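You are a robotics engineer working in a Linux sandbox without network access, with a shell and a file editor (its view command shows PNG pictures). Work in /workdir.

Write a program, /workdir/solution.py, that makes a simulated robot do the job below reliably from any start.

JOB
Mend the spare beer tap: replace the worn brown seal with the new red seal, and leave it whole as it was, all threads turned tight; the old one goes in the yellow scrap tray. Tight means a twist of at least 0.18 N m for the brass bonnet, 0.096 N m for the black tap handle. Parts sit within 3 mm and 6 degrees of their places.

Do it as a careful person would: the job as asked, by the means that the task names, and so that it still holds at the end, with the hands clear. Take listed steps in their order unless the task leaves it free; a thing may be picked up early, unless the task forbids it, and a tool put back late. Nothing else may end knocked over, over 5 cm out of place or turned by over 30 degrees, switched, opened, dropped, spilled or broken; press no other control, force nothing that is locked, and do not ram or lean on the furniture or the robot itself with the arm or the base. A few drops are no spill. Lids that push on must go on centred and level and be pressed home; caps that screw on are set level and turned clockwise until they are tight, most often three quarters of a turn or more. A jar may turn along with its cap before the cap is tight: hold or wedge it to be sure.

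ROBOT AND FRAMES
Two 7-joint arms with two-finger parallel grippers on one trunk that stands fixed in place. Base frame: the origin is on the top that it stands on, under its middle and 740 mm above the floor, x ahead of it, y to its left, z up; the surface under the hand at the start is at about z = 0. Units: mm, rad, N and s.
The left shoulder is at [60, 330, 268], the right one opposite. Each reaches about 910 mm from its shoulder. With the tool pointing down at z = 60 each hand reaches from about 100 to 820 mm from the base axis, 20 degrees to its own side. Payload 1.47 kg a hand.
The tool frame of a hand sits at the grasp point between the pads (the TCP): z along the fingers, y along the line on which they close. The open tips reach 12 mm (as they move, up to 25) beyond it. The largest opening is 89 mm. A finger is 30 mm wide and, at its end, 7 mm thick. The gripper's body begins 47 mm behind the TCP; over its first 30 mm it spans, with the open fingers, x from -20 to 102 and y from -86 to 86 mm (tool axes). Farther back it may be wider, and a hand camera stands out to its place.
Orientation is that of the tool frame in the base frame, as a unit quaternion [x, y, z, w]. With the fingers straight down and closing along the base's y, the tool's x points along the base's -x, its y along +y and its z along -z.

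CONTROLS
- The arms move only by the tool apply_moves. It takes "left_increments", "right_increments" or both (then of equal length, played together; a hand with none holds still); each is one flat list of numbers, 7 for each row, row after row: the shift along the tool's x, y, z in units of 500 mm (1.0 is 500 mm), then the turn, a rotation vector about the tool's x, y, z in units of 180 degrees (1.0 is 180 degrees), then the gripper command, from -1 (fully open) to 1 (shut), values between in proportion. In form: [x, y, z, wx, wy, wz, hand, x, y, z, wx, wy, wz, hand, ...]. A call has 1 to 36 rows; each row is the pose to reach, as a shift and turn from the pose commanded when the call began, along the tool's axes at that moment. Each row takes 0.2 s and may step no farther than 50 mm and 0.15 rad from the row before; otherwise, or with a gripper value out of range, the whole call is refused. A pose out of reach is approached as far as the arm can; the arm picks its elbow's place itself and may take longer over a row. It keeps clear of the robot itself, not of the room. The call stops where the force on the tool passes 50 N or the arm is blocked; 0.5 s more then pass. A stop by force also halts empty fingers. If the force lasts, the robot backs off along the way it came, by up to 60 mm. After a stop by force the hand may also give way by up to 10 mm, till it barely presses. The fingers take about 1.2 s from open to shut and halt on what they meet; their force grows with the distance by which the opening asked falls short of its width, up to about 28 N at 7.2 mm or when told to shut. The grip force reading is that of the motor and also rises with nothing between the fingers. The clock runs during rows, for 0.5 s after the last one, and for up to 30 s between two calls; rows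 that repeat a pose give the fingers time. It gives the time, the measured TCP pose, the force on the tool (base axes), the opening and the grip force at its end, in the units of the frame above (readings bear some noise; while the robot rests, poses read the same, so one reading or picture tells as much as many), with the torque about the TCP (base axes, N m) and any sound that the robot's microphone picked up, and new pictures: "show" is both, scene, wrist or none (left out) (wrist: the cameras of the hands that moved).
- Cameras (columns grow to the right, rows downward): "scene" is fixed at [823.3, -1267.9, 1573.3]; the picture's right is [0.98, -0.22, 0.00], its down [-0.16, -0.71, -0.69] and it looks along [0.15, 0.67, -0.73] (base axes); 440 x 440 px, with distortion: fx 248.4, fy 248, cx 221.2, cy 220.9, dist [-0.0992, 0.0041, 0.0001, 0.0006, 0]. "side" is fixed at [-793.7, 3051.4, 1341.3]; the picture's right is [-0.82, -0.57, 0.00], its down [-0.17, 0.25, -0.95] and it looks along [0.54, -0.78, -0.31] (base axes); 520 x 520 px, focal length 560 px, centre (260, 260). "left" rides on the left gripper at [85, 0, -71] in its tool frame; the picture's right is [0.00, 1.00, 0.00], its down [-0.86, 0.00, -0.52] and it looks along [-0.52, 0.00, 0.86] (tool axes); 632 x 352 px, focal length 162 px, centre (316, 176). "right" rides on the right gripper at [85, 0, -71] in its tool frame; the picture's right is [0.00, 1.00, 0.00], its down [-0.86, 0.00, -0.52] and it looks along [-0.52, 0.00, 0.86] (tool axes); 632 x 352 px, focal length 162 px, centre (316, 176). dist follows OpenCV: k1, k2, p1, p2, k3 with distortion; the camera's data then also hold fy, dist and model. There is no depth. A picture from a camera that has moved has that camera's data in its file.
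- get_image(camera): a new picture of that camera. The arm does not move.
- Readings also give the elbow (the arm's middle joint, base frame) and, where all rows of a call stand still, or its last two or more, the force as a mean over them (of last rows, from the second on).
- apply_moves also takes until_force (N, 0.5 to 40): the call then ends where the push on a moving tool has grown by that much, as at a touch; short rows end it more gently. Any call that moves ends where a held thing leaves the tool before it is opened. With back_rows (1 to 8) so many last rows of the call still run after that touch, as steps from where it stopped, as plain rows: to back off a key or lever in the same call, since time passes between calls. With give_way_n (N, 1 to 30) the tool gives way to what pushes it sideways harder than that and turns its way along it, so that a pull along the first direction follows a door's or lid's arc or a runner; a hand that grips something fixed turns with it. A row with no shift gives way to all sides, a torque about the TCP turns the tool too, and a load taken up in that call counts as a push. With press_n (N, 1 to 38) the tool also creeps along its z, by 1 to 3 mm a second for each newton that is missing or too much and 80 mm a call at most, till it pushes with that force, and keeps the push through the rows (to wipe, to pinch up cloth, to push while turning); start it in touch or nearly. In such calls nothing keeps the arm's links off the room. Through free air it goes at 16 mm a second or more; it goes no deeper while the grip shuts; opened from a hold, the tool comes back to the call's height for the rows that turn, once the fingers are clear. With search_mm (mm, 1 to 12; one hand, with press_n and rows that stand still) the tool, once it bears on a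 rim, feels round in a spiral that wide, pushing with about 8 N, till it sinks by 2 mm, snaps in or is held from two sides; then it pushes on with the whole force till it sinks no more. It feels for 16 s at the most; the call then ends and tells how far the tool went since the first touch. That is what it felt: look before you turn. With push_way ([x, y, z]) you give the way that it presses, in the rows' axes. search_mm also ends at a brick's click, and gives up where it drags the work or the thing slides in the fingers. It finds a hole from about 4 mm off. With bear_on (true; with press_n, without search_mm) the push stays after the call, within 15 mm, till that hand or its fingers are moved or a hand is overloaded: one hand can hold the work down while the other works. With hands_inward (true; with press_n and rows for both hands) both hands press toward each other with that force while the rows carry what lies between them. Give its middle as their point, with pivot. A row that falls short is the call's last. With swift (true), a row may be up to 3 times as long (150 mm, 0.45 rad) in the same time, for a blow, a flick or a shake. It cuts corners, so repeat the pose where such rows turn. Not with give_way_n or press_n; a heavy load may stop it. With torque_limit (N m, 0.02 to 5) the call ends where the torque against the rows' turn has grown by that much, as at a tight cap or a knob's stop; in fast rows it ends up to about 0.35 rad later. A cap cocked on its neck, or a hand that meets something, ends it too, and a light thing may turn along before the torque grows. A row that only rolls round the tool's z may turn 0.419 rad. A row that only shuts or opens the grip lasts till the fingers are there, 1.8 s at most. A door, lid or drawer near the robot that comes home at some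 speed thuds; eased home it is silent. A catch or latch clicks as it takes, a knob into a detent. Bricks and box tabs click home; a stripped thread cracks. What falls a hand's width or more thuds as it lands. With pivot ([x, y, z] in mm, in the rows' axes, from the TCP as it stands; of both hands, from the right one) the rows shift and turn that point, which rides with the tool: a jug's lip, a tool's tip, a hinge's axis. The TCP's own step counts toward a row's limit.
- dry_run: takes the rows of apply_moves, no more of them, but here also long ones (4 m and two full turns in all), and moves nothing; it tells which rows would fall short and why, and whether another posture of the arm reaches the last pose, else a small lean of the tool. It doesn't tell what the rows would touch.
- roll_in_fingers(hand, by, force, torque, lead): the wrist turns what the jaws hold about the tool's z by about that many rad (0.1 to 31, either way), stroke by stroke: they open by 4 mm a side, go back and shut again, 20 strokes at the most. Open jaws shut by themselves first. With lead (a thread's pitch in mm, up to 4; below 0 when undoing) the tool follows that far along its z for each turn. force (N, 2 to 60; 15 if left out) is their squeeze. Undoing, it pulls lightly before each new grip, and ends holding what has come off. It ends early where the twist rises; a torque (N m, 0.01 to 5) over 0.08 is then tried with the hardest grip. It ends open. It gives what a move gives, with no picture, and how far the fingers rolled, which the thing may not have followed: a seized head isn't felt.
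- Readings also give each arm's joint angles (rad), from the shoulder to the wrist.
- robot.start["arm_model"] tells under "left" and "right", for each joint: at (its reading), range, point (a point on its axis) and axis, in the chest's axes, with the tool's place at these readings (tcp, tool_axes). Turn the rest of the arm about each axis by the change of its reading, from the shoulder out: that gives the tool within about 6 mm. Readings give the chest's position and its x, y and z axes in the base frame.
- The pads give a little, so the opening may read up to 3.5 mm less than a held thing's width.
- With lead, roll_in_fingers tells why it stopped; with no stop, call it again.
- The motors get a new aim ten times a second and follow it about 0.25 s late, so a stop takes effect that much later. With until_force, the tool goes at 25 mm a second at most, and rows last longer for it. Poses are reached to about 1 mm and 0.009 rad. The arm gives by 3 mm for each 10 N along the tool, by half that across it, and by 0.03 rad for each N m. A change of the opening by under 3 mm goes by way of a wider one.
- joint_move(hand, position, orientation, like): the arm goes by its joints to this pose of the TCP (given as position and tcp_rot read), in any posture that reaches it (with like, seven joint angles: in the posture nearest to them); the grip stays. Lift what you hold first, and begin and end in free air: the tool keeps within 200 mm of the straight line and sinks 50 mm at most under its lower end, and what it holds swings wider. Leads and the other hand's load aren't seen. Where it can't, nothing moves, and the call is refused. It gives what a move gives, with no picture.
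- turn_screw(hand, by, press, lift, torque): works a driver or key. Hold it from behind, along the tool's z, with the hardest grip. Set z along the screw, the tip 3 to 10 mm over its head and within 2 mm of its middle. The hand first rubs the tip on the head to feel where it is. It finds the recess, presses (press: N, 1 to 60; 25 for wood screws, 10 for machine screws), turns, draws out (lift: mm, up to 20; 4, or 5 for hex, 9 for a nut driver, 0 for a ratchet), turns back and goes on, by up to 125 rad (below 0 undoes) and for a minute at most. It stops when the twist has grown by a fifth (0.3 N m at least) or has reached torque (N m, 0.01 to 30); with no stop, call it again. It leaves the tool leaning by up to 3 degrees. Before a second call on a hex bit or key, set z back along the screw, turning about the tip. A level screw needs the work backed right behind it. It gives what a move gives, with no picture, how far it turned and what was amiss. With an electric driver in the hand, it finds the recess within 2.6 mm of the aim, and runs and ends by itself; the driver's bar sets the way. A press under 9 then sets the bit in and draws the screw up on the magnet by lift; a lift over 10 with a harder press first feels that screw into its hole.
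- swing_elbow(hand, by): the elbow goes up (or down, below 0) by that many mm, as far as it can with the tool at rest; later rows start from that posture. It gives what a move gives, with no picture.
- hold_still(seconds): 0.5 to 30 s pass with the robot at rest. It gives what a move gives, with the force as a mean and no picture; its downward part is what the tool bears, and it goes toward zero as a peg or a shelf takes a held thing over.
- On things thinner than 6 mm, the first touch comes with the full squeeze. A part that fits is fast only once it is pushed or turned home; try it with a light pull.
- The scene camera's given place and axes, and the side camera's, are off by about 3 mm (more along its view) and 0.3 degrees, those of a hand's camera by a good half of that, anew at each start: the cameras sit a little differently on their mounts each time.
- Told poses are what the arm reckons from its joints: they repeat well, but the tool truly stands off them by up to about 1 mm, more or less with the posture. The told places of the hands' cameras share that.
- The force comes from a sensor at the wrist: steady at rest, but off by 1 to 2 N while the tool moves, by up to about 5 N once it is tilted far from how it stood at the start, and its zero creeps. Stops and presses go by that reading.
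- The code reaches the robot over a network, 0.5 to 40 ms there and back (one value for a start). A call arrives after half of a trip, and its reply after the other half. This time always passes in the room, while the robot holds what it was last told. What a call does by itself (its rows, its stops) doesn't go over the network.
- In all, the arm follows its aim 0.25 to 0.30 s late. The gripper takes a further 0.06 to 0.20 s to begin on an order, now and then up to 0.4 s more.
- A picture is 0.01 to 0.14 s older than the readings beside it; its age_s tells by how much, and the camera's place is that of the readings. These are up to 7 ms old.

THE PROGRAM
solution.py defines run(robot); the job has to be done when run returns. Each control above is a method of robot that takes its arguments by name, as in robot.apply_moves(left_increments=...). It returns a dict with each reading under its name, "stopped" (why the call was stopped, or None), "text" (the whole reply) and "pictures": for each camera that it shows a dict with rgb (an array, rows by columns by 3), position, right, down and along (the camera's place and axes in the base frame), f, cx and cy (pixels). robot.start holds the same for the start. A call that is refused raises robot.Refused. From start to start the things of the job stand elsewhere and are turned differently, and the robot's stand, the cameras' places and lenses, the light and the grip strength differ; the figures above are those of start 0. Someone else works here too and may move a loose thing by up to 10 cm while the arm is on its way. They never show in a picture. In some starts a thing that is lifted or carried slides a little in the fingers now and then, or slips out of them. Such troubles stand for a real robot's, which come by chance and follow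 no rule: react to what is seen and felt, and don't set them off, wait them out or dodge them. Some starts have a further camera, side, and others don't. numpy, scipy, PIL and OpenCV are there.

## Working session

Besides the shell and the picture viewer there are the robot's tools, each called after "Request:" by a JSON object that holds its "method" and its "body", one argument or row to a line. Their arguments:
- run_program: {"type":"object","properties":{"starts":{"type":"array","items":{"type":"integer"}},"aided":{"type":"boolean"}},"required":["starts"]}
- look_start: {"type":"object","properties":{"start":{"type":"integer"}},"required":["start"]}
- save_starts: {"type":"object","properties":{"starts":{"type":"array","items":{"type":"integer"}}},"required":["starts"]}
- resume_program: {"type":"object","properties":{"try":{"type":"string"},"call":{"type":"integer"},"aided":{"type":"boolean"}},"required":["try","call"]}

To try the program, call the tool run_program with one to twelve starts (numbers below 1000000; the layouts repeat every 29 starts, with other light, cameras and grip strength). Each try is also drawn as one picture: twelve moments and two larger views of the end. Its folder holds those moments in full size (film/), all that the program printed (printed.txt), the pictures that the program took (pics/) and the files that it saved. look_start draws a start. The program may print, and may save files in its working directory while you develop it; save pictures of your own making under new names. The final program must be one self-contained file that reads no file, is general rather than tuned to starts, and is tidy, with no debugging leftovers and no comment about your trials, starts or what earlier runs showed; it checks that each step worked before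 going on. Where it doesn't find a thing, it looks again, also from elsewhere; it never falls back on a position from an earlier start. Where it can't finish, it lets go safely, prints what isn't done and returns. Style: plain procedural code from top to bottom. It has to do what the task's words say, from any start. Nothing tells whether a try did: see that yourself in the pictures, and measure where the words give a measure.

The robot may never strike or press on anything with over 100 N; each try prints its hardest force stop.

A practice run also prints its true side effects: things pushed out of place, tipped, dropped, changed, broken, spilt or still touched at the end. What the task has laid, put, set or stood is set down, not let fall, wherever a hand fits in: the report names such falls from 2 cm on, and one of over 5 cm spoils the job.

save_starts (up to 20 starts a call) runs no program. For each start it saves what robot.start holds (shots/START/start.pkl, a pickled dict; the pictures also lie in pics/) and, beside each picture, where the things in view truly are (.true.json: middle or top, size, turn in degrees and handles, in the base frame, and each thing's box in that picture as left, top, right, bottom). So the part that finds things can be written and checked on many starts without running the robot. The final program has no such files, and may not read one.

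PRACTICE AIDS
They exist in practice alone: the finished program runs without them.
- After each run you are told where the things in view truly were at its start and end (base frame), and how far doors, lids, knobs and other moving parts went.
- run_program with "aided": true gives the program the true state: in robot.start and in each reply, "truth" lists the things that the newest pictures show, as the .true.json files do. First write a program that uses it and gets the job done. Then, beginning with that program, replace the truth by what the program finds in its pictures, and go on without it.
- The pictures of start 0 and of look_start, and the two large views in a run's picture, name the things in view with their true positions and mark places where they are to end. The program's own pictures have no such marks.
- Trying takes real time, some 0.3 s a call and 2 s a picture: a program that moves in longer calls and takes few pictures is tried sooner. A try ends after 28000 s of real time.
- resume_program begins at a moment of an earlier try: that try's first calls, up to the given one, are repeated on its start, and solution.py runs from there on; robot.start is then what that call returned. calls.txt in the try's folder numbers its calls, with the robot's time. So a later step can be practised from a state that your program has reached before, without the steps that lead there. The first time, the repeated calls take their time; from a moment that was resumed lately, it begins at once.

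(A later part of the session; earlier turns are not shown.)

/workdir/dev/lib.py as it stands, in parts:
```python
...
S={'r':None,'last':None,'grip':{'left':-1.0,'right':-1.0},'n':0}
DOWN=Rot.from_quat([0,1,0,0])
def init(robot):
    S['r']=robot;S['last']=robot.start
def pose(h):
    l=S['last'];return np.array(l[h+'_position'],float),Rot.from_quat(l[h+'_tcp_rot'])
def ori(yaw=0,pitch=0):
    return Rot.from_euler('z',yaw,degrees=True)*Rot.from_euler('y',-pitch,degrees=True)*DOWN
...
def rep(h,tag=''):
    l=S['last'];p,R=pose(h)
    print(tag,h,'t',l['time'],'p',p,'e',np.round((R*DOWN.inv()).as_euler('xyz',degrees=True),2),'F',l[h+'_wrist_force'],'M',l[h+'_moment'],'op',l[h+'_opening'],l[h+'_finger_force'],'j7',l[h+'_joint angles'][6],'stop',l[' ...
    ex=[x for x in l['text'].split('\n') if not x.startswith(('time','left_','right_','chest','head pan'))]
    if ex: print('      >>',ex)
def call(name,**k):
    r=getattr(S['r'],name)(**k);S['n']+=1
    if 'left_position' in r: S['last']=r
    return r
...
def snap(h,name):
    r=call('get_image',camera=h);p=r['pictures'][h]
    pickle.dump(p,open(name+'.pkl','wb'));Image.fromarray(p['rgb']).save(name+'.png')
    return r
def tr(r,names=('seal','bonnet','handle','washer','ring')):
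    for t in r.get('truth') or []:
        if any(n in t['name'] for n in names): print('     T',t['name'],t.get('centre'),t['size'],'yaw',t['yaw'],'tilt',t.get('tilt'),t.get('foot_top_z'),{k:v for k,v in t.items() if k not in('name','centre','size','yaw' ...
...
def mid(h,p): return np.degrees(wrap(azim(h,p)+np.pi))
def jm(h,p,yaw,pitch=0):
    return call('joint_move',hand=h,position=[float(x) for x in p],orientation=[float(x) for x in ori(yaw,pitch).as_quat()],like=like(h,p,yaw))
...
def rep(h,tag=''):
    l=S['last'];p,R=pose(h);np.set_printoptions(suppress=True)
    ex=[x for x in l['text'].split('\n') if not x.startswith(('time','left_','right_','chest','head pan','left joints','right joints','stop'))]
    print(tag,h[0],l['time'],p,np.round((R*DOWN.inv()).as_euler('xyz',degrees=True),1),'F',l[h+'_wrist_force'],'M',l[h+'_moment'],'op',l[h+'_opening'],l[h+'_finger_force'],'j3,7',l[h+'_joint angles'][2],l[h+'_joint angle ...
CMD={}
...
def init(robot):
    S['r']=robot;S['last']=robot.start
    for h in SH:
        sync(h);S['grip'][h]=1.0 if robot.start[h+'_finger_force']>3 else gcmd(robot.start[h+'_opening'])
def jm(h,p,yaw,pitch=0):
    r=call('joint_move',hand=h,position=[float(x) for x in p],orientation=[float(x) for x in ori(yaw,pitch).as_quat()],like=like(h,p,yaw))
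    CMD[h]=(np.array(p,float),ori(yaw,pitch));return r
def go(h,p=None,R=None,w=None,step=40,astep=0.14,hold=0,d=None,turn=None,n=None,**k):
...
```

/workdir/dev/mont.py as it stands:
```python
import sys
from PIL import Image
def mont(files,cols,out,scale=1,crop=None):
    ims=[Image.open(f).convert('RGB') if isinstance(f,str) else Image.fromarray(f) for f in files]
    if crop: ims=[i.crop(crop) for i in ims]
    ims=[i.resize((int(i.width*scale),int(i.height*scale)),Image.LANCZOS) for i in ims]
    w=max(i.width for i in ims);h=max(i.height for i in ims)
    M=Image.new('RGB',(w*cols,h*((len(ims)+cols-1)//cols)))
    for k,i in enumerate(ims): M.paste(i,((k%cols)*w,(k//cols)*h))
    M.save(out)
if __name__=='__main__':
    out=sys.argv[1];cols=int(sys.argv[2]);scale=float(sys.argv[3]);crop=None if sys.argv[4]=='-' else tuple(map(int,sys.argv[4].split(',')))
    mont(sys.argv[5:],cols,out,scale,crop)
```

Request:
{"method": "resume_program", "body": {
  "try": "runs/006_start24",
  "call": 160,
  "aided": true
}}

```text
start 24: the program ran to its end; ended at 355 s after 52 calls; force stops 1, the hardest at 50 N; side effects: tap seal worn is still touched; picture: runs/007_start24/film.png
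truly, at the start (base frame, mm): new red seal middle [446.0, 2.0, 4.0], turned -149.0 degrees; brass bonnet middle [330.0, -110.0, 114.0], turned -90.0 degrees; black tap handle middle [330.0, -110.0, 186.0], turned -90.0 degrees; scrap tray top [167.0, -42.0, 4.0], turned -71.0 degrees; brass salt holder middle [230.0, 195.0, 18.0], turned -90.0 degrees; yellow scrap tray middle [167.0, -42.0, 13.0], turned -71.0 degrees; peg board middle [260.0, -285.0, 10.0], turned -90.0 degrees; beer tap leaflet middle [558.0, -359.0, 133.0], turned -90.0 degrees; long black stem middle [230.0, 270.0, 23.0], turned -90.0 degrees; egg carrier middle [380.0, 260.0, 9.0], turned -90.0 degrees
truly, at the end (base frame, mm): new red seal middle [446.0, 2.0, 4.0], turned -149.0 degrees; white lever washer middle [340.0, -290.0, 4.0], turned -180.0 degrees; brass bonnet middle [330.0, -211.0, 14.0], turned 102.0 degrees; black tap handle middle [260.0, -220.0, 60.0], turned 96.0 degrees; worn brown seal middle [331.0, -110.0, 173.0], turned -90.0 degrees; scrap tray top [167.0, -42.0, 4.0], turned -71.0 degrees; brass salt holder middle [230.0, 195.0, 18.0], turned -90.0 degrees; egg carrier middle [380.0, 260.0, 9.0], turned -90.0 degrees; long black stem middle [230.0, 270.0, 23.0], turned -90.0 degrees; yellow scrap tray middle [167.0, -42.0, 13.0], turned -71.0 degrees; peg board middle [260.0, -285.0, 10.0], turned -91.0 degrees; short brass stem middle [230.0, 335.0, 17.0], turned -90.0 degrees; beer tap leaflet middle [558.0, -359.0, 133.0], turned -90.0 degrees; egg stand foot middle [350.0, 470.0, 65.0], turned -90.0 degrees
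0.0, -111.0, 112.0] [22.0, 22.0, 8.0] yaw -90.0 tilt 0 [108.0, 116.0] {}
washer 16 r 324.1 [ 329.9 -110.4  140.8] [ 0.1  0.1 -0.1] F [-0.1, 0.1, -0.4] M [-0.03, -0.01, -0.01] op 22.3 15.4 j3,7 -0.033 -2.45  
     T white lever washer [330.0, -110.0, 120.0] [22.0, 22.0, 8.0] yaw -90.0 tilt 0 [116.0, 124.0] {}
     T worn brown seal [330.0, -111.0, 112.0] [22.0, 22.0, 8.0] yaw -90.0 tilt 0 [108.0, 116.0] {}
washer 0 r 325.3 [ 329.9 -110.4  140.7] [ 0.1  0.1 -0.1] F [-0.2, 0.2, -0.4] M [-0.03, -0.02, -0.01] op 22.3 26.9 j3,7 -0.033 -2.45  
     T white lever washer [330.0, -110.0, 120.0] [22.0, 22.0, 8.0] yaw -90.0 tilt 0 [116.0, 124.0] {}
     T worn brown seal [330.0, -111.0, 112.0] [22.0, 22.0, 8.0] yaw -90.0 tilt 0 [108.0, 116.0] {}
 r 329.4 [ 329.7 -110.1  191. ] [ 0.1  0.1 -0.1] F [0.1, 0.1, -0.5] M [-0.02, 0.02, -0.01] op 22.3 27.6 j3,7 -0.031 -2.447  
     T white lever washer [330.0, -110.0, 170.0] [22.0, 22.0, 8.0] yaw -90.0 tilt 0 [166.0, 174.0] {}
     T worn brown seal [330.0, -111.0, 112.0] [22.0, 22.0, 8.0] yaw -90.0 tilt 0 [108.0, 116.0] {}
down r 337.7 [ 339.9 -290.2   25.3] [  0.    0.2 -89.9] F [0.2, 0.3, -0.2] M [-0.05, 0.01, -0.01] op 22.3 27.1 j3,7 -0.061 -1.422 stopped in row 22 (right hand): the force on the tool changed by as much as was asked; the commanded pose now lies on the row's line, as far along as the tool got 
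     T white lever washer [340.0, -290.0, 4.0] [22.0, 22.0, 8.0] yaw -180.0 tilt 0 [0.0, 8.0] {}
 r 345.7 [ 329.6 -110.3  132.8] [-0.1 -0.2 -0.1] F [0.2, 0.0, -0.4] M [-0.01, 0.04, -0.01] op 31.6 0.1 j3,7 -0.007 -2.449  
seal 20 r 347.4 [ 329.6 -110.3  132.8] [-0.1 -0.2 -0.1] F [0.1, 0.1, -0.4] M [-0.01, 0.02, -0.01] op 22.3 6.5 j3,7 -0.007 -2.449  
     T worn brown seal [330.0, -110.0, 113.0] [22.0, 22.0, 8.0] yaw -90.0 tilt 1 [108.0, 117.0] {}
seal 16 r 348.8 [ 329.6 -110.3  132.7] [-0.1 -0.2 -0.1] F [0.0, 0.0, -0.3] M [-0.01, 0.01, -0.01] op 22.3 16.6 j3,7 -0.007 -2.449  
     T worn brown seal [330.0, -110.0, 113.0] [22.0, 22.0, 8.0] yaw -90.0 tilt 1 [108.0, 117.0] {}
seal 0 r 350.1 [ 329.6 -110.2  132.7] [-0.1 -0.2 -0.1] F [0.1, 0.1, -0.3] M [-0.02, 0.03, -0.02] op 22.3 27.1 j3,7 -0.007 -2.449  
     T worn brown seal [330.0, -110.0, 113.0] [22.0, 22.0, 8.0] yaw -90.0 tilt 1 [108.0, 117.0] {}
 r 354.8 [ 330.5 -109.7  192.8] [-0.1 -0.2 -0.1] F [0.1, 0.2, -0.7] M [-0.04, 0.02, -0.01] op 22.3 26.8 j3,7 -0.007 -2.449  
     T worn brown seal [331.0, -110.0, 173.0] [22.0, 22.0, 8.0] yaw -90.0 tilt 1 [168.0, 177.0] {}
```

```bash
cd /workdir; d=$(ls -d runs/*|tail -1); grep -v "red seal" $d/printed.txt | cut -c1-160  | head -18
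```

```text
 r 276.7 [ 331.  -209.3   80.4] [ -0.3   0.2 -89.4] F [0.0, 0.0, -1.7] M [0.0, 0.0, 0.0] op 33.2 28.3 j3,7 -0.035 -1.159 stopped in row 4 (right hand): the forc
touch r 278.0 [ 330.7 -209.7   77.2] [ -0.2   0.8 -89.2] F [-0.8, -3.0, -0.8] M [0.27, -0.05, 0.06] op 33.2 27.9 j3,7 -0.045 -1.178 stopped in row 4 (right hand
     T brass bonnet [331.0, -209.0, 62.0] [34.0, 34.0, 27.0] yaw 98.0 tilt 1 [48.0, 76.0] {}
     T brass bonnet [330.0, -211.0, 14.0] [34.0, 34.0, 27.0] yaw 102.0 tilt 0 [0.0, 27.0] {}
table 0 r 287.9 [ 339.2 -290.2   24.4] [ -0.2   0.1 -89.4] F [0.1, -0.2, -0.2] M [0.01, 0.03, -0.01] op 0.0 23.0 j3,7 -0.215 -1.391 stopped in row 24 (right han
table 22 r 295.7 [ 340.1 -289.6   25.4] [ -0.2   0.1 -89.4] F [-0.2, 0.1, -0.3] M [-0.01, 0.0, -0.01] op 22.0 0.1 j3,7 -0.213 -1.389 stopped in row 22 (right ha
table 34 r 303.3 [ 340.3 -290.6   24.8] [ -0.1   0.1 -89.4] F [0.0, 0.2, 0.0] M [-0.04, 0.01, -0.01] op 34.1 0.1 j3,7 -0.215 -1.393 stopped in row 22 (right han
table 45 r 311.4 [ 340.2 -289.7   23.6] [ -0.5   0.2 -89.4] F [-0.5, 0.1, 0.2] M [-0.02, -0.02, -0.01] op 45.0 0.0 j3,7 -0.218 -1.401 stopped in row 24 (right h
 r 321.2 [ 330.  -110.4  140.9] [ 0.1  0.1 -0.1] F [0.1, 0.1, -0.5] M [-0.02, 0.02, -0.01] op 31.9 0.1 j3,7 -0.033 -2.45  
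washer 20 r 322.6 [ 329.9 -110.4  140.8] [ 0.1  0.1 -0.1] F [-0.1, 0.1, -0.5] M [-0.03, 0.01, -0.01] op 22.3 5.9 j3,7 -0.033 -2.45  
     T white lever washer [330.0, -110.0, 120.0] [22.0, 22.0, 8.0] yaw -90.0 tilt 0 [116.0, 124.0] {}
     T worn brown seal [330.0, -111.0, 112.0] [22.0, 22.0, 8.0] yaw -90.0 tilt 0 [108.0, 116.0] {}
washer 16 r 324.1 [ 329.9 -110.4  140.8] [ 0.1  0.1 -0.1] F [-0.1, 0.1, -0.4] M [-0.03, -0.01, -0.01] op 22.3 15.4 j3,7 -0.033 -2.45  
     T white lever washer [330.0, -110.0, 120.0] [22.0, 22.0, 8.0] yaw -90.0 tilt 0 [116.0, 124.0] {}
     T worn brown seal [330.0, -111.0, 112.0] [22.0, 22.0, 8.0] yaw -90.0 tilt 0 [108.0, 116.0] {}
washer 0 r 325.3 [ 329.9 -110.4  140.7] [ 0.1  0.1 -0.1] F [-0.2, 0.2, -0.4] M [-0.03, -0.02, -0.01] op 22.3 26.9 j3,7 -0.033 -2.45  
     T white lever washer [330.0, -110.0, 120.0] [22.0, 22.0, 8.0] yaw -90.0 tilt 0 [116.0, 124.0] {}
     T worn brown seal [330.0, -111.0, 112.0] [22.0, 22.0, 8.0] yaw -90.0 tilt 0 [108.0, 116.0] {}
```

```bash
cd /workdir && d=runs/007_start24; python3 dev/mont.py view/a.png 4 2.2 236,90,396,250 $d/{c1,c2,c3,c4,c5,c6,c7,c8}.png; tail -1 $d/calls.txt
```

```text
212 354.8 s get_image
```

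View /workdir/view/a.png

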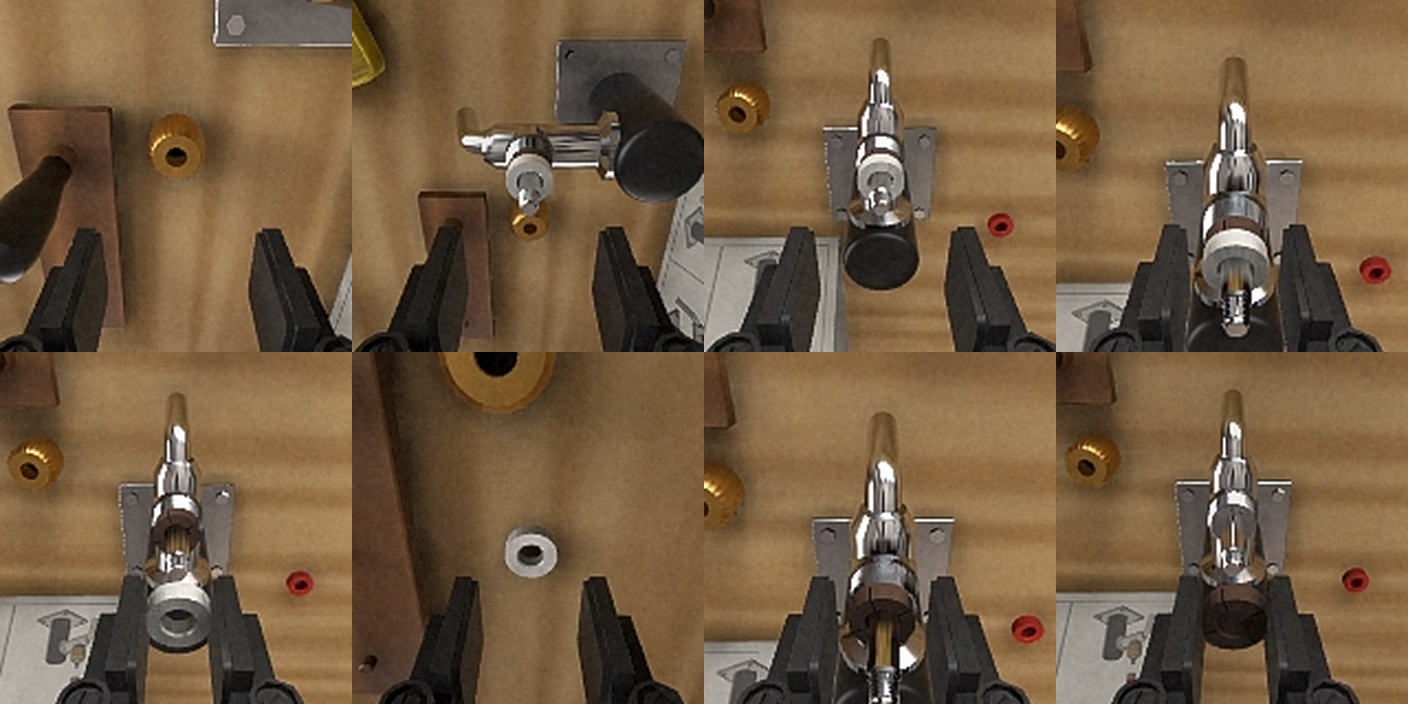

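```bash
cd /workdir && sed -i "s/l\['stopped'\] or '',ex or ''/(l['stopped'] or '')[:70],ex or ''/" dev/lib.py; cat > dev/e6.py <<'E'
def run(robot):
    init(robot)
    h='right';c=np.array([329.7,-110.1]);m=mid(h,c)
    jm('left',[250,560,330],-130)
    jm(h,[167,-42,200],180);rep(h)
    go(h,[167,-42,50],until_force=8);rep(h);go(h,[167,-42,20],until_force=2,step=1);rep(h,'tray');go(h,w=34);go(h,d=[0,0,50]);tr(snap(h,'d0'),['brown'])
    go(h,[167,-42,220]);jm(h,[446,2,220],-90);go(h,[446,2,70],until_force=8);rep(h);snap(h,'d1');go(h,[446,2,27.5],until_force=3,hold=1);rep(h);go(h,w=0);rep(h,'red');go(h,[446,2,200]);tr(snap(h,'d2'),['red'])
    jm(h,[*c,195],-90);go(h,[*c,180],hold=1);snap(h,'d3');go(h,[*c,125],until_force=2,step=2);rep(h,'red on');go(h,w=32);go(h,[*c,200],step=10);tr(snap(h,'d4'),['red'])
    jm(h,[340,-290,200],180);go(h,[340,-290,70],until_force=8);go(h,[340,-290,27.5],until_force=3,hold=1);rep(h);go(h,w=0);go(h,[340,-290,200]);tr(snap(h,'d5'),['washer'])
    jm(h,[*c,195],-90);go(h,[*c,180],hold=1);go(h,[*c,125],until_force=2,step=2);rep(h,'washer on');go(h,w=32);go(h,[*c,200],step=10);tr(snap(h,'d6'),['red','washer'])
    go(h,w=48);jm(h,[330,-211,200],180);go(h,[330,-211,70],until_force=8);go(h,[330,-211,30],until_force=3,hold=1);rep(h);go(h,w=0);go(h,[330,-211,200]);tr(snap(h,'d7'),['bonnet'])
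    jm(h,[*c,200],m+135);go(h,[*c,185],hold=1);go(h,[*c,125],until_force=2,step=2);rep(h,'bonnet on');tr(snap(h,'d8'),['bonnet'])
    for k in range(5):
        done=False
        for i in range(3):
            r=go(h,turn=np.pi/2,press_n=4,torque_limit=0.12);rep(h,' turn')
            if r['stopped']:done=True;break
        tr(snap(h,f't{k}'),['bonnet'])
        if done:break
        go(h,w=46);go(h,turn=-1.5*np.pi,n=12);go(h,[*c,CMD[h][0][2]],ori(m+135));go(h,w=0);rep(h,'grip')
    print(S['last']['text'])
    for i in range(4):
        call('hold_still',seconds=1);rep(h,'still')
E
cat dev/lib.py dev/e6.py > solution.py
```

```text
(no output)
```

Request:
{"method": "resume_program", "body": {
  "try": "runs/007_start24",
  "call": 212,
  "aided": true
}}

```text
start 24: the program ran to its end; ended at 518 s after 83 calls; force stops 1, the hardest at 50 N; side effects: tap bonnet is still touched; picture: runs/008_start24/film.png
truly, at the start (base frame, mm): new red seal middle [446.0, 2.0, 4.0], turned -149.0 degrees; brass bonnet middle [330.0, -110.0, 114.0], turned -90.0 degrees; black tap handle middle [330.0, -110.0, 186.0], turned -90.0 degrees; scrap tray top [167.0, -42.0, 4.0], turned -71.0 degrees; brass salt holder middle [230.0, 195.0, 18.0], turned -90.0 degrees; yellow scrap tray middle [167.0, -42.0, 13.0], turned -71.0 degrees; peg board middle [260.0, -285.0, 10.0], turned -90.0 degrees; beer tap leaflet middle [558.0, -359.0, 133.0], turned -90.0 degrees; long black stem middle [230.0, 270.0, 23.0], turned -90.0 degrees; egg carrier middle [380.0, 260.0, 9.0], turned -90.0 degrees
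truly, at the end (base frame, mm): new red seal middle [330.0, -110.0, 112.0], turned -141.0 degrees; white lever washer middle [330.0, -110.0, 120.0], turned -90.0 degrees; brass bonnet middle [330.0, -110.0, 114.0], turned -86.0 degrees; black tap handle middle [260.0, -220.0, 60.0], turned 96.0 degrees; worn brown seal middle [167.0, -42.0, 8.0], turned 90.0 degrees; scrap tray top [167.0, -42.0, 4.0], turned -71.0 degrees; yellow scrap tray middle [167.0, -42.0, 13.0], turned -71.0 degrees; peg board middle [260.0, -285.0, 10.0], turned -91.0 degrees; beer tap leaflet middle [558.0, -359.0, 133.0], turned -90.0 degrees; brass salt holder middle [230.0, 195.0, 18.0], turned -90.0 degrees; egg stand foot middle [350.0, 470.0, 65.0], turned -90.0 degrees; boiled egg middle [388.0, 696.0, 35.0], turned -90.0 degrees; pulp egg flat middle [320.0, 730.0, 9.0], turned -90.0 degrees; short brass stem middle [230.0, 335.0, 17.0], turned -90.0 degrees; egg carrier middle [380.0, 260.0, 9.0], turned -90.0 degrees; long black stem middle [230.0, 270.0, 23.0], turned -90.0 degrees
128.3] [ 0.2 -0.1 -5.8] F [0.8, 3.3, -0.6] M [-0.06, 0.04, -0.01] op 32.5 28.1 j3,7 -0.019 -2.353  
 turn r 498.6 [ 329.3 -111.4  127.9] [  0.3  -0.2 -95.8] F [-5.4, -0.4, 5.9] M [-0.02, 0.02, 0.02] op 32.5 28.4 j3,7 0.188 -0.836  
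 turn r 501.6 [ 328.2 -109.9  127.3] [  0.1   0.  174. ] F [-4.6, 3.4, 3.2] M [0.06, 0.29, 0.01] op 32.5 27.6 j3,7 0.4 0.677  
 turn r 504.5 [ 329.6 -108.9  127.1] [ 0.   0.  84.1] F [-1.2, 5.5, 1.1] M [0.0, 0.28, 0.08] op 32.5 27.8 j3,7 0.634 2.164  
     T brass bonnet [330.0, -110.0, 114.0] [34.0, 34.0, 27.0] yaw -82.0 tilt 0 [101.0, 128.0] {}
grip r 511.4 [ 330.7 -110.4  125.4] [ 0.4 -0.3 -5.8] F [1.5, 6.7, -0.3] M [-0.07, 0.01, -0.05] op 32.5 27.6 j3,7 -0.016 -2.353  
 turn r 512.4 [ 330.5 -110.5  125.4] [  0.3  -0.3 -10.7] F [-0.7, 0.6, 0.8] M [-0.02, 0.07, -0.15] op 32.5 27.9 j3,7 -0.005 -2.271 stopped in row 3 (right hand): the torque grew by the amount asked; th 
     T brass bonnet [330.0, -110.0, 114.0] [34.0, 34.0, 27.0] yaw -86.0 tilt 0 [101.0, 128.0] {}
time: 512.4
left_position: [250.3, 559.8, 330.1]
left_tcp_rot: [0.906, 0.424, -0.001, 0.002]
left_wrist_force: [-0.1, -0.2, -0.1]
left_moment: [0.04, -0.02, 0.01]
left_opening: 88.7
left_finger_force: 0.0
left_joint angles: [-0.873, -0.613, -0.005, 2.293, -0.002, 1.464, -0.003]
left_elbow: [-21.2, 234.2, 537.9]
right_position: [330.5, -110.5, 125.4]
right_tcp_rot: [0.093, 0.996, 0.002, 0.003]
right_wrist_force: [-0.7, 0.6, 0.8]
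right_moment: [-0.02, 0.07, -0.15]
right_opening: 32.5
right_finger_force: 27.9
right_joint angles: [0.686, -0.253, -0.005, 2.628, -0.003, 0.759, -2.271]
right_elbow: [43.0, -343.8, 565.0]
right joints allow a turn about the tool's z of: [6.109, -0.873]
chest position: [0.0, 0.0, 268.0]
chest axes: [[1.0, 0.0, 0.0], [0.0, 1.0, 0.0], [0.0, 0.0, 1.0]]
head pan, tilt: [-0.274, 1.11]
stops so far: 1, the hardest at 50 N
stopped in row 3 (right hand): the torque grew by the amount asked; the commanded pose is now the measured one
still r 514.0 [ 330.5 -110.4  125.4] [  0.3  -0.3 -10.6] F [0.4, 1.1, -0.3] M [0.04, 0.09, 0.04] op 32.5 27.4 j3,7 -0.005 -2.274  
still r 515.5 [ 330.5 -110.4  125.4] [  0.3  -0.3 -10.6] F [-0.1, 0.7, 0.3] M [-0.17, -0.1, -0.04] op 32.5 28.1 j3,7 -0.005 -2.274  
still r 517.0 [ 330.5 -110.4  125.4] [  0.3  -0.3 -10.6] F [0.1, 1.2, 0.0] M [0.01, 0.06, 0.11] op 32.5 27.9 j3,7 -0.005 -2.274  
still r 518.5 [ 330.5 -110.4  125.4] [  0.3  -0.3 -10.6] F [0.5, 0.7, -0.2] M [-0.1, -0.03, -0.14] op 32.5 27.6 j3,7 -0.005 -2.274
```

```bash
cd /workdir; d=$(ls -d runs/*|tail -1); cat $d/printed.txt | cut -c1-220  | head -44
```

```text
 r 362.1 [166.7 -41.8 199.8] [   0.     0.1 -179.8] F [0.1, 0.0, -0.5] M [-0.02, 0.02, -0.01] op 22.3 26.8 j3,7 0.044 1.192  
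 r 368.6 [166.6 -42.1  50.2] [  -0.1    0.1 -179.8] F [0.0, 0.2, -0.3] M [-0.04, 0.01, -0.01] op 22.3 27.5 j3,7 0.089 1.192  
tray r 373.7 [166.7 -42.   29.3] [  -0.1    0.1 -179.8] F [0.0, 0.2, 0.0] M [-0.04, 0.01, -0.01] op 22.3 27.4 j3,7 0.094 1.199 stopped in row 23 (right hand): the force on the tool changed by as mu 
     T worn brown seal [167.0, -42.0, 8.0] [22.0, 22.0, 8.0] yaw 90.0 tilt 0 [4.0, 12.0] {}
 r 386.6 [446.    1.9  69.9] [  0.2  -0.2 -90. ] F [-0.1, 0.1, -0.4] M [-0.02, -0.02, -0.02] op 34.4 0.0 j3,7 0.033 -0.841  
 r 389.2 [445.7   2.   27.3] [  0.2  -0.2 -90. ] F [-0.1, 0.3, -0.4] M [-0.05, -0.02, -0.02] op 34.4 0.0 j3,7 0.035 -0.834  
red r 390.5 [445.7   1.9  27.3] [  0.2  -0.2 -90. ] F [-0.1, 0.2, -0.5] M [-0.04, -0.01, -0.01] op 21.7 28.3 j3,7 0.035 -0.834  
     T new red seal [446.0, 2.0, 177.0] [22.0, 22.0, 8.0] yaw -152.0 tilt 1 [173.0, 181.0] {}
red on r 398.0 [ 329.6 -109.7  157.7] [  0.    0.2 -90. ] F [0.0, 0.2, -0.6] M [-0.04, 0.0, -0.01] op 21.7 27.7 j3,7 0.016 -0.894 stopped in row 14 (right hand): the force on the tool changed by as mu 
     T new red seal [330.0, -110.0, 112.0] [22.0, 22.0, 8.0] yaw -141.0 tilt 0 [108.0, 116.0] {}
 r 410.9 [ 339.6 -289.8   27.4] [   0.    0. -180.] F [0.0, 0.2, -0.6] M [-0.05, 0.01, -0.01] op 32.5 0.0 j3,7 -0.01 0.143  
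     T white lever washer [340.0, -290.0, 177.0] [22.0, 22.0, 8.0] yaw -180.0 tilt 0 [173.0, 181.0] {}
washer on r 421.3 [ 329.8 -110.   143.3] [  0.1  -0.1 -90.1] F [-0.2, 0.3, 0.2] M [-0.05, -0.01, -0.02] op 22.3 28.0 j3,7 0.04 -0.894 stopped in row 20 (right hand): the force on the tool changed by as mu 
     T new red seal [330.0, -110.0, 112.0] [22.0, 22.0, 8.0] yaw -141.0 tilt 0 [108.0, 116.0] {}
     T white lever washer [330.0, -110.0, 120.0] [22.0, 22.0, 8.0] yaw -90.0 tilt 0 [116.0, 124.0] {}
 r 435.8 [ 329.4 -210.9   30. ] [  -0.1    0.  -179.9] F [-0.1, 0.0, -0.4] M [-0.02, -0.01, -0.02] op 48.4 0.0 j3,7 0.035 0.401  
     T brass bonnet [330.0, -211.0, 184.0] [34.0, 34.0, 27.0] yaw 102.0 tilt 0 [170.0, 197.0] {}
bonnet on r 449.6 [ 329.6 -110.2  135.4] [-0.1 -0.  -6.1] F [-0.4, 0.1, -0.3] M [-0.08, -0.01, 0.0] op 32.9 27.8 j3,7 -0.019 -2.346 stopped in row 27 (right hand): the force on the tool changed by as mu 
     T brass bonnet [330.0, -110.0, 119.0] [34.0, 34.0, 27.0] yaw -83.0 tilt 0 [105.0, 132.0] {}
 turn r 452.6 [ 329.5 -110.4  135. ] [  0.    0.  -95.9] F [-1.2, -0.7, 2.1] M [-0.08, 0.01, 0.01] op 32.9 28.1 j3,7 0.187 -0.84  
 turn r 455.6 [ 329.5 -110.2  134.5] [  0.1   0.  174.3] F [-1.1, -1.0, 2.6] M [-0.05, 0.05, 0.01] op 32.5 27.6 j3,7 0.403 0.663  
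 turn r 458.5 [ 329.6 -110.1  134.1] [-0.   0.2 84.1] F [-1.1, -0.4, 2.7] M [-0.08, -0.02, 0.01] op 32.5 27.7 j3,7 0.642 2.15  
     T brass bonnet [330.0, -110.0, 118.0] [34.0, 34.0, 27.0] yaw 7.0 tilt 0 [104.0, 131.0] {}
grip r 465.0 [ 329.9 -110.2  132.6] [ 0.2  0.  -5.8] F [-0.2, 1.4, -0.5] M [-0.06, -0.02, -0.02] op 32.9 27.9 j3,7 -0.026 -2.354  
 turn r 468.0 [ 329.5 -110.6  132.1] [  0.2   0.  -95.8] F [-1.9, -3.1, 3.3] M [-0.06, -0.06, 0.01] op 32.9 28.3 j3,7 0.183 -0.84  
 turn r 470.9 [ 329.2 -110.2  131.7] [  0.1   0.1 174.4] F [-3.2, 0.1, 3.4] M [-0.06, 0.01, 0.0] op 32.9 27.4 j3,7 0.4 0.667  
 turn r 473.9 [ 329.4 -109.6  131.4] [ 0.1 -0.1 84.3] F [-3.3, -0.9, 5.1] M [-0.19, 0.06, 0.01] op 32.5 28.3 j3,7 0.634 2.149  
     T brass bonnet [330.0, -110.0, 117.0] [34.0, 34.0, 27.0] yaw 98.0 tilt 0 [103.0, 130.0] {}
grip r 480.6 [ 330.4 -110.2  130.6] [ 0.1  0.  -5.7] F [0.2, 3.2, -0.5] M [-0.06, 0.05, -0.02] op 32.5 27.7 j3,7 -0.019 -2.356  
 turn r 483.5 [ 329.3 -111.1  130.1] [  0.1  -0.1 -95.9] F [-2.3, -2.6, 3.4] M [-0.03, -0.02, 0.01] op 32.5 27.7 j3,7 0.185 -0.836  
 turn r 486.4 [ 328.7 -110.1  129.8] [  0.1  -0.1 174.4] F [-4.5, -0.1, 5.9] M [-0.09, -0.02, -0.02] op 32.5 28.1 j3,7 0.398 0.667  
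 turn r 489.4 [ 329.5 -109.4  129.2] [ 0.2 -0.2 84.4] F [-4.6, 1.5, 4.8] M [-0.16, -0.09, -0.01] op 32.5 27.9 j3,7 0.628 2.15  
     T brass bonnet [330.0, -110.0, 115.0] [34.0, 34.0, 27.0] yaw -172.0 tilt 0 [102.0, 129.0] {}
grip r 495.7 [ 331.  -110.2  128.3] [ 0.2 -0.1 -5.8] F [0.8, 3.3, -0.6] M [-0.06, 0.04, -0.01] op 32.5 28.1 j3,7 -0.019 -2.353  
 turn r 498.6 [ 329.3 -111.4  127.9] [  0.3  -0.2 -95.8] F [-5.4, -0.4, 5.9] M [-0.02, 0.02, 0.02] op 32.5 28.4 j3,7 0.188 -0.836  
 turn r 501.6 [ 328.2 -109.9  127.3] [  0.1   0.  174. ] F [-4.6, 3.4, 3.2] M [0.06, 0.29, 0.01] op 32.5 27.6 j3,7 0.4 0.677  
 turn r 504.5 [ 329.6 -108.9  127.1] [ 0.   0.  84.1] F [-1.2, 5.5, 1.1] M [0.0, 0.28, 0.08] op 32.5 27.8 j3,7 0.634 2.164  
     T brass bonnet [330.0, -110.0, 114.0] [34.0, 34.0, 27.0] yaw -82.0 tilt 0 [101.0, 128.0] {}
grip r 511.4 [ 330.7 -110.4  125.4] [ 0.4 -0.3 -5.8] F [1.5, 6.7, -0.3] M [-0.07, 0.01, -0.05] op 32.5 27.6 j3,7 -0.016 -2.353  
 turn r 512.4 [ 330.5 -110.5  125.4] [  0.3  -0.3 -10.7] F [-0.7, 0.6, 0.8] M [-0.02, 0.07, -0.15] op 32.5 27.9 j3,7 -0.005 -2.271 stopped in row 3 (right hand): the torque grew by the amount asked; th 
     T brass bonnet [330.0, -110.0, 114.0] [34.0, 34.0, 27.0] yaw -86.0 tilt 0 [101.0, 128.0] {}
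time: 512.4
left_position: [250.3, 559.8, 330.1]
left_tcp_rot: [0.906, 0.424, -0.001, 0.002]
```

```bash
cd /workdir && tail -1 runs/008_start24/calls.txt; cat > dev/e7.py <<'E'
def yawof(name):
    r=call('get_image',camera='right')
    return [(t['yaw'],t['foot_top_z'],t['tilt']) for t in r['truth'] if name in t['name']]
def run(robot):
    init(robot)
    h='right';c=np.array([329.6,-110.1]);m=mid(h,c)
    go(h,w=46);go(h,d=[0,0,60]);jm(h,[*c,185],-90);go(h,[*c,130],step=10,hold=1);go(h,w=0);rep(h,'grip')
    for i in range(16):
        r=go(h,turn=np.radians(2 if i<8 else 4) if i else 0,hold=1)
        ms=[r[h+'_moment'][2]];ex=[x for x in r['text'].split('\n') if not x.startswith(('time','left_','right_','chest','head pan','left joints','right joints','stops'))]
        for j in range(5): ms.append(call('hold_still',seconds=0.5)[h+'_moment'][2])
        print(i,np.round((pose(h)[1]*DOWN.inv()).as_euler('xyz',degrees=True)[2],1),ms,round(np.mean(ms),3),yawof('bonnet'),r[h+'_opening'],ex)
E
cat dev/lib.py dev/e7.py > solution.py
```

```text
295 518.5 s hold_still
```

Request:
{"method": "resume_program", "body": {
  "try": "runs/008_start24",
  "call": 295,
  "aided": true
}}

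```text
start 24: the program ran to its end; ended at 622 s after 117 calls; force stops 0; side effects: tap bonnet is still touched; picture: runs/009_start24/film.png
truly, at the start (base frame, mm): new red seal middle [446.0, 2.0, 4.0], turned -149.0 degrees; brass bonnet middle [330.0, -110.0, 114.0], turned -90.0 degrees; black tap handle middle [330.0, -110.0, 186.0], turned -90.0 degrees; scrap tray top [167.0, -42.0, 4.0], turned -71.0 degrees; brass salt holder middle [230.0, 195.0, 18.0], turned -90.0 degrees; yellow scrap tray middle [167.0, -42.0, 13.0], turned -71.0 degrees; peg board middle [260.0, -285.0, 10.0], turned -90.0 degrees; beer tap leaflet middle [558.0, -359.0, 133.0], turned -90.0 degrees; long black stem middle [230.0, 270.0, 23.0], turned -90.0 degrees; egg carrier middle [380.0, 260.0, 9.0], turned -90.0 degrees
truly, at the end (base frame, mm): new red seal middle [330.0, -110.0, 112.0], turned -141.0 degrees; brass bonnet middle [330.0, -110.0, 114.0], turned -102.0 degrees; black tap handle middle [260.0, -220.0, 60.0], turned 96.0 degrees; worn brown seal middle [167.0, -42.0, 8.0], turned 90.0 degrees; scrap tray top [167.0, -42.0, 4.0], turned -71.0 degrees; yellow scrap tray middle [167.0, -42.0, 13.0], turned -71.0 degrees; peg board middle [260.0, -285.0, 10.0], turned -91.0 degrees; beer tap leaflet middle [558.0, -359.0, 133.0], turned -90.0 degrees; brass salt holder middle [230.0, 195.0, 18.0], turned -90.0 degrees; egg stand foot middle [350.0, 470.0, 65.0], turned -90.0 degrees; boiled egg middle [388.0, 696.0, 35.0], turned -90.0 degrees; pulp egg flat middle [320.0, 730.0, 9.0], turned -90.0 degrees; short brass stem middle [230.0, 335.0, 17.0], turned -90.0 degrees; egg carrier middle [380.0, 260.0, 9.0], turned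 -90.0 degrees; long black stem middle [230.0, 270.0, 23.0], turned -90.0 degrees; egg stand leaflet middle [619.0, 470.0, 133.0], turned -90.0 degrees
grip r 526.0 [ 329.6 -109.9  130.2] [  0.1  -0.1 -90. ] F [-1.5, 0.0, 0.3] M [-0.02, 0.04, -0.01] op 33.5 27.8 j3,7 0.024 -0.89  
0 -90.0 [-0.01, 0.05, -0.01, -0.07, -0.04, -0.03] -0.018 [(-86.0, [101.0, 128.0], 0)] 33.5 []
1 -91.9 [0.13, 0.01, 0.03, 0.0, 0.05, -0.01] 0.035 [(-88.0, [101.0, 128.0], 0)] 33.5 []
2 -94.0 [0.08, 0.03, 0.01, 0.02, 0.04, 0.09] 0.045 [(-88.0, [101.0, 128.0], 0)] 33.2 []
3 -95.8 [0.12, 0.07, -0.03, -0.05, -0.06, 0.0] 0.008 [(-88.0, [101.0, 128.0], 0)] 33.2 []
4 -97.9 [0.09, -0.01, 0.04, -0.06, -0.04, 0.02] 0.007 [(-88.0, [101.0, 128.0], 0)] 33.2 []
5 -100.0 [0.04, 0.0, -0.07, 0.02, -0.09, -0.07] -0.028 [(-88.0, [101.0, 128.0], 0)] 32.9 []
6 -101.9 [0.1, 0.14, 0.04, -0.04, -0.06, 0.1] 0.047 [(-89.0, [101.0, 128.0], 0)] 32.9 []
7 -104.2 [0.23, 0.08, 0.06, 0.11, 0.07, 0.06] 0.102 [(-91.0, [101.0, 128.0], 0)] 32.9 []
8 -107.8 [0.22, 0.17, 0.0, -0.1, 0.15, 0.04] 0.08 [(-94.0, [101.0, 128.0], 0)] 32.5 []
9 -111.8 [0.31, 0.0, 0.22, -0.09, 0.12, -0.15] 0.068 [(-97.0, [101.0, 128.0], 0)] 32.5 []
10 -115.9 [0.42, 0.36, 0.13, -0.01, 0.06, 0.29] 0.208 [(-100.0, [101.0, 128.0], 0)] 32.5 []
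11 -119.5 [0.27, 0.34, 0.08, 0.28, 0.32, 0.04] 0.222 [(-102.0, [101.0, 128.0], 0)] 32.9 []
12 -123.8 [0.33, 0.28, 0.03, -0.03, 0.05, 0.21] 0.145 [(-102.0, [101.0, 128.0], 0)] 33.2 []
13 -127.8 [0.18, 0.24, 0.21, 0.19, 0.21, 0.14] 0.195 [(-102.0, [101.0, 128.0], 0)] 33.5 []
14 -132.1 [0.17, 0.19, 0.15, 0.15, -0.04, -0.07] 0.092 [(-102.0, [101.0, 128.0], 0)] 33.5 []
15 -136.1 [0.19, -0.09, -0.16, 0.07, -0.11, -0.22] -0.053 [(-102.0, [101.0, 128.0], 0)] 33.5 []
```

```bash
cd /workdir && cat > dev/e8.py <<'E'
def yawof(name):
    r=call('get_image',camera='right')
    return [(t['yaw'],t['foot_top_z'],t['tilt']) for t in r['truth'] if name in t['name']]
def run(robot):
    init(robot)
    h='right';c=np.array([329.6,-110.1]);m=mid(h,c)
    go(h,w=46);go(h,d=[0,0,60]);jm(h,[*c,185],-90)
    for z in (126,134,142,147):
        go(h,[*c,z],ori(-90),step=10,hold=1);go(h,w=0)
        ms=[call('hold_still',seconds=0.5)[h+'_moment'][2] for j in range(5)];print('z',z,ms,S['last'][h+'_opening'],yawof('bonnet'))
        for tl in (0.1,0.2,0.3,0.4):
            go(h,w=46);go(h,[*c,z]);go(h,w=0,hold=1);y0=np.round((pose(h)[1]*DOWN.inv()).as_euler('xyz',degrees=True)[2],1)
            r=go(h,turn=0.7,n=20,torque_limit=tl)
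            print('   lim',tl,y0,np.round((pose(h)[1]*DOWN.inv()).as_euler('xyz',degrees=True)[2],1),r[h+'_moment'],r[h+'_opening'],(r['stopped'] or '')[:18],yawof('bonnet'))
        y=yawof('bonnet')[0][0]
        for i in range(6):
            r=go(h,turn=-np.radians(-78-y),n=6);y=yawof('bonnet')[0][0];print('   undo',y,r[h+'_moment'])
            if y>-82:break
        go(h,w=46)
    go(h,[*c,128],ori(-90),step=10,hold=1)
    for tq in (0.2,0.3,0.45):
        call('roll_in_fingers',hand=h,by=3,force=28,torque=tq,lead=1.5);rep(h,'roll');print(yawof('bonnet'))
E
cat dev/lib.py dev/e8.py > solution.py
```

```text
(no output)
```

Request:
{"method": "resume_program", "body": {
  "try": "runs/008_start24",
  "call": 295,
  "aided": true
}}

```text
start 24: the program ran to its end; ended at 708 s after 148 calls; force stops 1, the hardest at 50 N; side effects: none; picture: runs/010_start24/film.png
truly, at the start (base frame, mm): new red seal middle [446.0, 2.0, 4.0], turned -149.0 degrees; brass bonnet middle [330.0, -110.0, 114.0], turned -90.0 degrees; black tap handle middle [330.0, -110.0, 186.0], turned -90.0 degrees; scrap tray top [167.0, -42.0, 4.0], turned -71.0 degrees; brass salt holder middle [230.0, 195.0, 18.0], turned -90.0 degrees; yellow scrap tray middle [167.0, -42.0, 13.0], turned -71.0 degrees; peg board middle [260.0, -285.0, 10.0], turned -90.0 degrees; beer tap leaflet middle [558.0, -359.0, 133.0], turned -90.0 degrees; long black stem middle [230.0, 270.0, 23.0], turned -90.0 degrees; egg carrier middle [380.0, 260.0, 9.0], turned -90.0 degrees
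truly, at the end (base frame, mm): brass bonnet middle [330.0, -110.0, 114.0], turned -100.0 degrees; black tap handle middle [260.0, -220.0, 60.0], turned 96.0 degrees; worn brown seal middle [167.0, -42.0, 8.0], turned 90.0 degrees; scrap tray top [167.0, -42.0, 4.0], turned -71.0 degrees; yellow scrap tray middle [167.0, -42.0, 13.0], turned -71.0 degrees; peg board middle [260.0, -285.0, 10.0], turned -91.0 degrees; blue salt shaker middle [230.0, 605.0, 32.0], turned -90.0 degrees; beer tap leaflet middle [558.0, -359.0, 133.0], turned -90.0 degrees; brass salt holder middle [230.0, 195.0, 18.0], turned -90.0 degrees; egg stand foot middle [350.0, 470.0, 65.0], turned -90.0 degrees; boiled egg middle [388.0, 696.0, 35.0], turned -90.0 degrees; pulp egg flat middle [320.0, 730.0, 9.0], turned -90.0 degrees; short brass stem middle [230.0, 335.0, 17.0], turned -90.0 degrees; egg carrier middle [380.0, 260.0, 9.0], turned -90.0 degrees; long black stem middle [230.0, 270.0, 23.0], turned -90.0 degrees; egg stand leaflet middle [619.0, 470.0, 133.0], turned -90.0 degrees
97.0, [101.0, 128.0], 0)]
   undo -78.0 [-0.05, 0.05, -0.02]
z 134 [-0.07, -0.02, -0.03, -0.02, -0.06] 32.9 [(-78.0, [101.0, 128.0], 0)]
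   lim 0.1 -89.8 -96.3 [-0.09, -0.04, -0.09] 32.9 stopped in row 4 ( [(-84.0, [101.0, 128.0], 0)]
   lim 0.2 -96.3 -103.2 [0.01, 0.05, -0.08] 32.9 stopped in row 5 ( [(-90.0, [101.0, 128.0], 0)]
   lim 0.3 -103.2 -107.8 [-0.17, -0.09, -0.16] 32.5 stopped in row 3 ( [(-93.0, [101.0, 128.0], 0)]
   lim 0.4 -107.3 -111.3 [0.05, 0.0, -0.02] 32.5 stopped in row 3 ( [(-96.0, [101.0, 128.0], 0)]
   undo -78.0 [-0.1, -0.1, -0.08]
z 142 [-0.05, -0.08, -0.06, -0.03, -0.01] 32.9 [(-78.0, [101.0, 128.0], 0)]
   lim 0.1 -89.8 -96.8 [-0.05, 0.01, -0.08] 32.5 stopped in row 5 ( [(-83.0, [101.0, 128.0], 0)]
   lim 0.2 -96.8 -104.4 [-0.03, -0.03, 0.0] 32.5 stopped in row 5 ( [(-90.0, [101.0, 128.0], 0)]
   lim 0.3 -104.4 -109.0 [-0.07, 0.0, 0.04] 32.5 stopped in row 4 ( [(-94.0, [101.0, 128.0], 0)]
   lim 0.4 -108.6 -113.4 [0.03, 0.01, 0.04] 32.9 stopped in row 4 ( [(-97.0, [101.0, 128.0], 0)]
   undo -80.0 [-0.1, -0.02, -0.04]
z 147 [-0.03, -0.04, -0.04, -0.04, -0.04] 9.9 [(-75.0, [101.0, 128.0], 0)]
   lim 0.1 -89.8 -90.4 [-0.02, -0.06, -0.22] 9.9 stopped in row 2 ( [(-75.0, [101.0, 128.0], 0)]
   lim 0.2 -89.8 -99.9 [-0.05, -0.03, -0.24] 9.9 stopped in row 7 ( [(-75.0, [101.0, 128.0], 0)]
   lim 0.3 -99.3 -117.7 [-0.08, -0.04, -0.25] 9.9 stopped in row 11  [(-84.0, [101.0, 128.0], 0)]
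   lim 0.4 -117.1 -156.1 [-0.06, -0.04, -0.17] 9.9 stopped in row 20  [(-88.0, [101.0, 128.0], 0)]
   undo -88.0 [-0.04, -0.11, -0.25]
   undo -88.0 [-0.05, -0.06, -0.18]
   undo -87.0 [-0.04, -0.08, -0.22]
   undo -87.0 [0.04, -0.09, -0.21]
   undo -87.0 [0.04, -0.01, -0.25]
   undo -87.0 [0.02, -0.02, -0.23]
roll r 681.6 [ 329.5 -110.2  128. ] [   0.     0.  -105.2] F [-0.5, -0.1, 0.2] M [0.01, -0.06, -0.01] op 50.8 0.0 j3,7 0.096 -0.649 the twist at the wrist rose to the torque asked for ['fingers rolled: 0.017', 'strokes: 2']
[(-91.0, [101.0, 128.0], 0)]
roll r 694.9 [ 329.8 -109.7  128.2] [  -0.1    0.1 -111.3] F [-0.5, 0.2, 0.3] M [-0.05, -0.05, -0.01] op 48.7 0.0 j3,7 0.112 -0.548 the twist at the wrist rose to the torque asked for ['fingers rolled: 0.017', 'strokes: 2']
[(-97.0, [101.0, 128.0], 0)]
roll r 707.9 [ 329.5 -110.2  128.1] [  -0.2   -0.  -116.7] F [-0.3, -0.1, 0.1] M [0.0, -0.02, -0.01] op 49.3 0.0 j3,7 0.127 -0.457 the twist at the wrist rose to the torque asked for ['fingers rolled: 0.017', 'strokes: 2']
[(-100.0, [101.0, 128.0], 0)]
```

```bash
cd /workdir; d=$(ls -d runs/*|tail -1); cat $d/printed.txt | cut -c1-220  | head -8
```

```text
z 126 [0.08, 0.0, -0.1, 0.03, 0.07] 33.5 [(-86.0, [101.0, 128.0], 0)]
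   lim 0.1 -90.0 -90.4 [0.02, 0.04, -0.15] 33.5 stopped in row 2 ( [(-86.0, [101.0, 128.0], 0)]
   lim 0.2 -90.4 -104.8 [-0.04, 0.02, -0.23] 32.5 stopped in row 9 ( [(-91.0, [101.0, 128.0], 0)]
   lim 0.3 -104.8 -108.6 [-0.1, -0.08, -0.31] 32.5 stopped in row 3 ( [(-94.0, [101.0, 128.0], 0)]
   lim 0.4 -108.0 -112.4 [-0.16, -0.06, -0.33] 32.5 stopped in row 3 ( [(-97.0, [101.0, 128.0], 0)]
   undo -78.0 [-0.05, 0.05, -0.02]
z 134 [-0.07, -0.02, -0.03, -0.02, -0.06] 32.9 [(-78.0, [101.0, 128.0], 0)]
   lim 0.1 -89.8 -96.3 [-0.09, -0.04, -0.09] 32.9 stopped in row 4 ( [(-84.0, [101.0, 128.0], 0)]
```

```bash
cd /workdir && cat > dev/ov.py <<'E'
import numpy as np,pickle,cv2,json
from PIL import Image
def load(f):
    if f.endswith('.pkl'): return pickle.load(open(f,'rb'))
    p=json.load(open(f[:-4]+'.json'));p={k:(np.array(v) if isinstance(v,list) else v) for k,v in p.items()};p['rgb']=np.array(Image.open(f).convert('RGB'));return p
def proj(p,X):
    d=np.asarray(X,float)-p['position'];z=d@p['along']
    return np.stack([p['cx']+p['f']*(d@p['right'])/z,p['cy']+p['f']*(d@p['down'])/z],-1)
def circ(c,r,ax=2,n=48):
    a=np.linspace(0,2*np.pi,n);o=np.zeros((n,3));i,j=[k for k in range(3) if k!=ax];o[:,i]=r*np.cos(a);o[:,j]=r*np.sin(a);return o+c
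def draw(p,curves,crop,s,col=(0,255,0)):
    im=cv2.resize(p['rgb'][crop[1]:crop[3],crop[0]:crop[2]],None,fx=s,fy=s,interpolation=cv2.INTER_CUBIC)
    for c in curves:
        uv=(proj(p,c)-crop[:2])*s-0.5
        cv2.polylines(im,[np.round(uv*16).astype(np.int32)],False,col,1,cv2.LINE_AA,4)
    return im
E
cat > dev/t1.py <<'E'
import sys;sys.path.insert(0,'dev')
from ov import *
from mont import mont
c=np.array([330,-110,0.])
cur=[circ(c+[72,0,115],25),circ(c+[72,0,6],25),circ(c+[0,0,101],17),circ(c+[0,0,128],14),circ(c+[0,0,147],4),circ(c+[40,0,85],20,0),circ(c+[-25,0,85],13,0),circ(c+[-58,0,32],7),
 c+np.array([[27,-45,6],[117,-45,6],[117,45,6],[27,45,6],[27,-45,6]])]
ims=[draw(load(f'runs/{f}.pkl'),cur,cr,3.5) for f,cr in (('006_start24/b0',(230,100,370,210)),('007_start24/c2',(270,100,410,210)),('006_start24/s0',(290,110,430,250)),('006_start24/b1',(230,115,370,270)))]
mont(ims,2,'view/a.png')
E
python3 dev/t1.py
```

```text
(no output)
```

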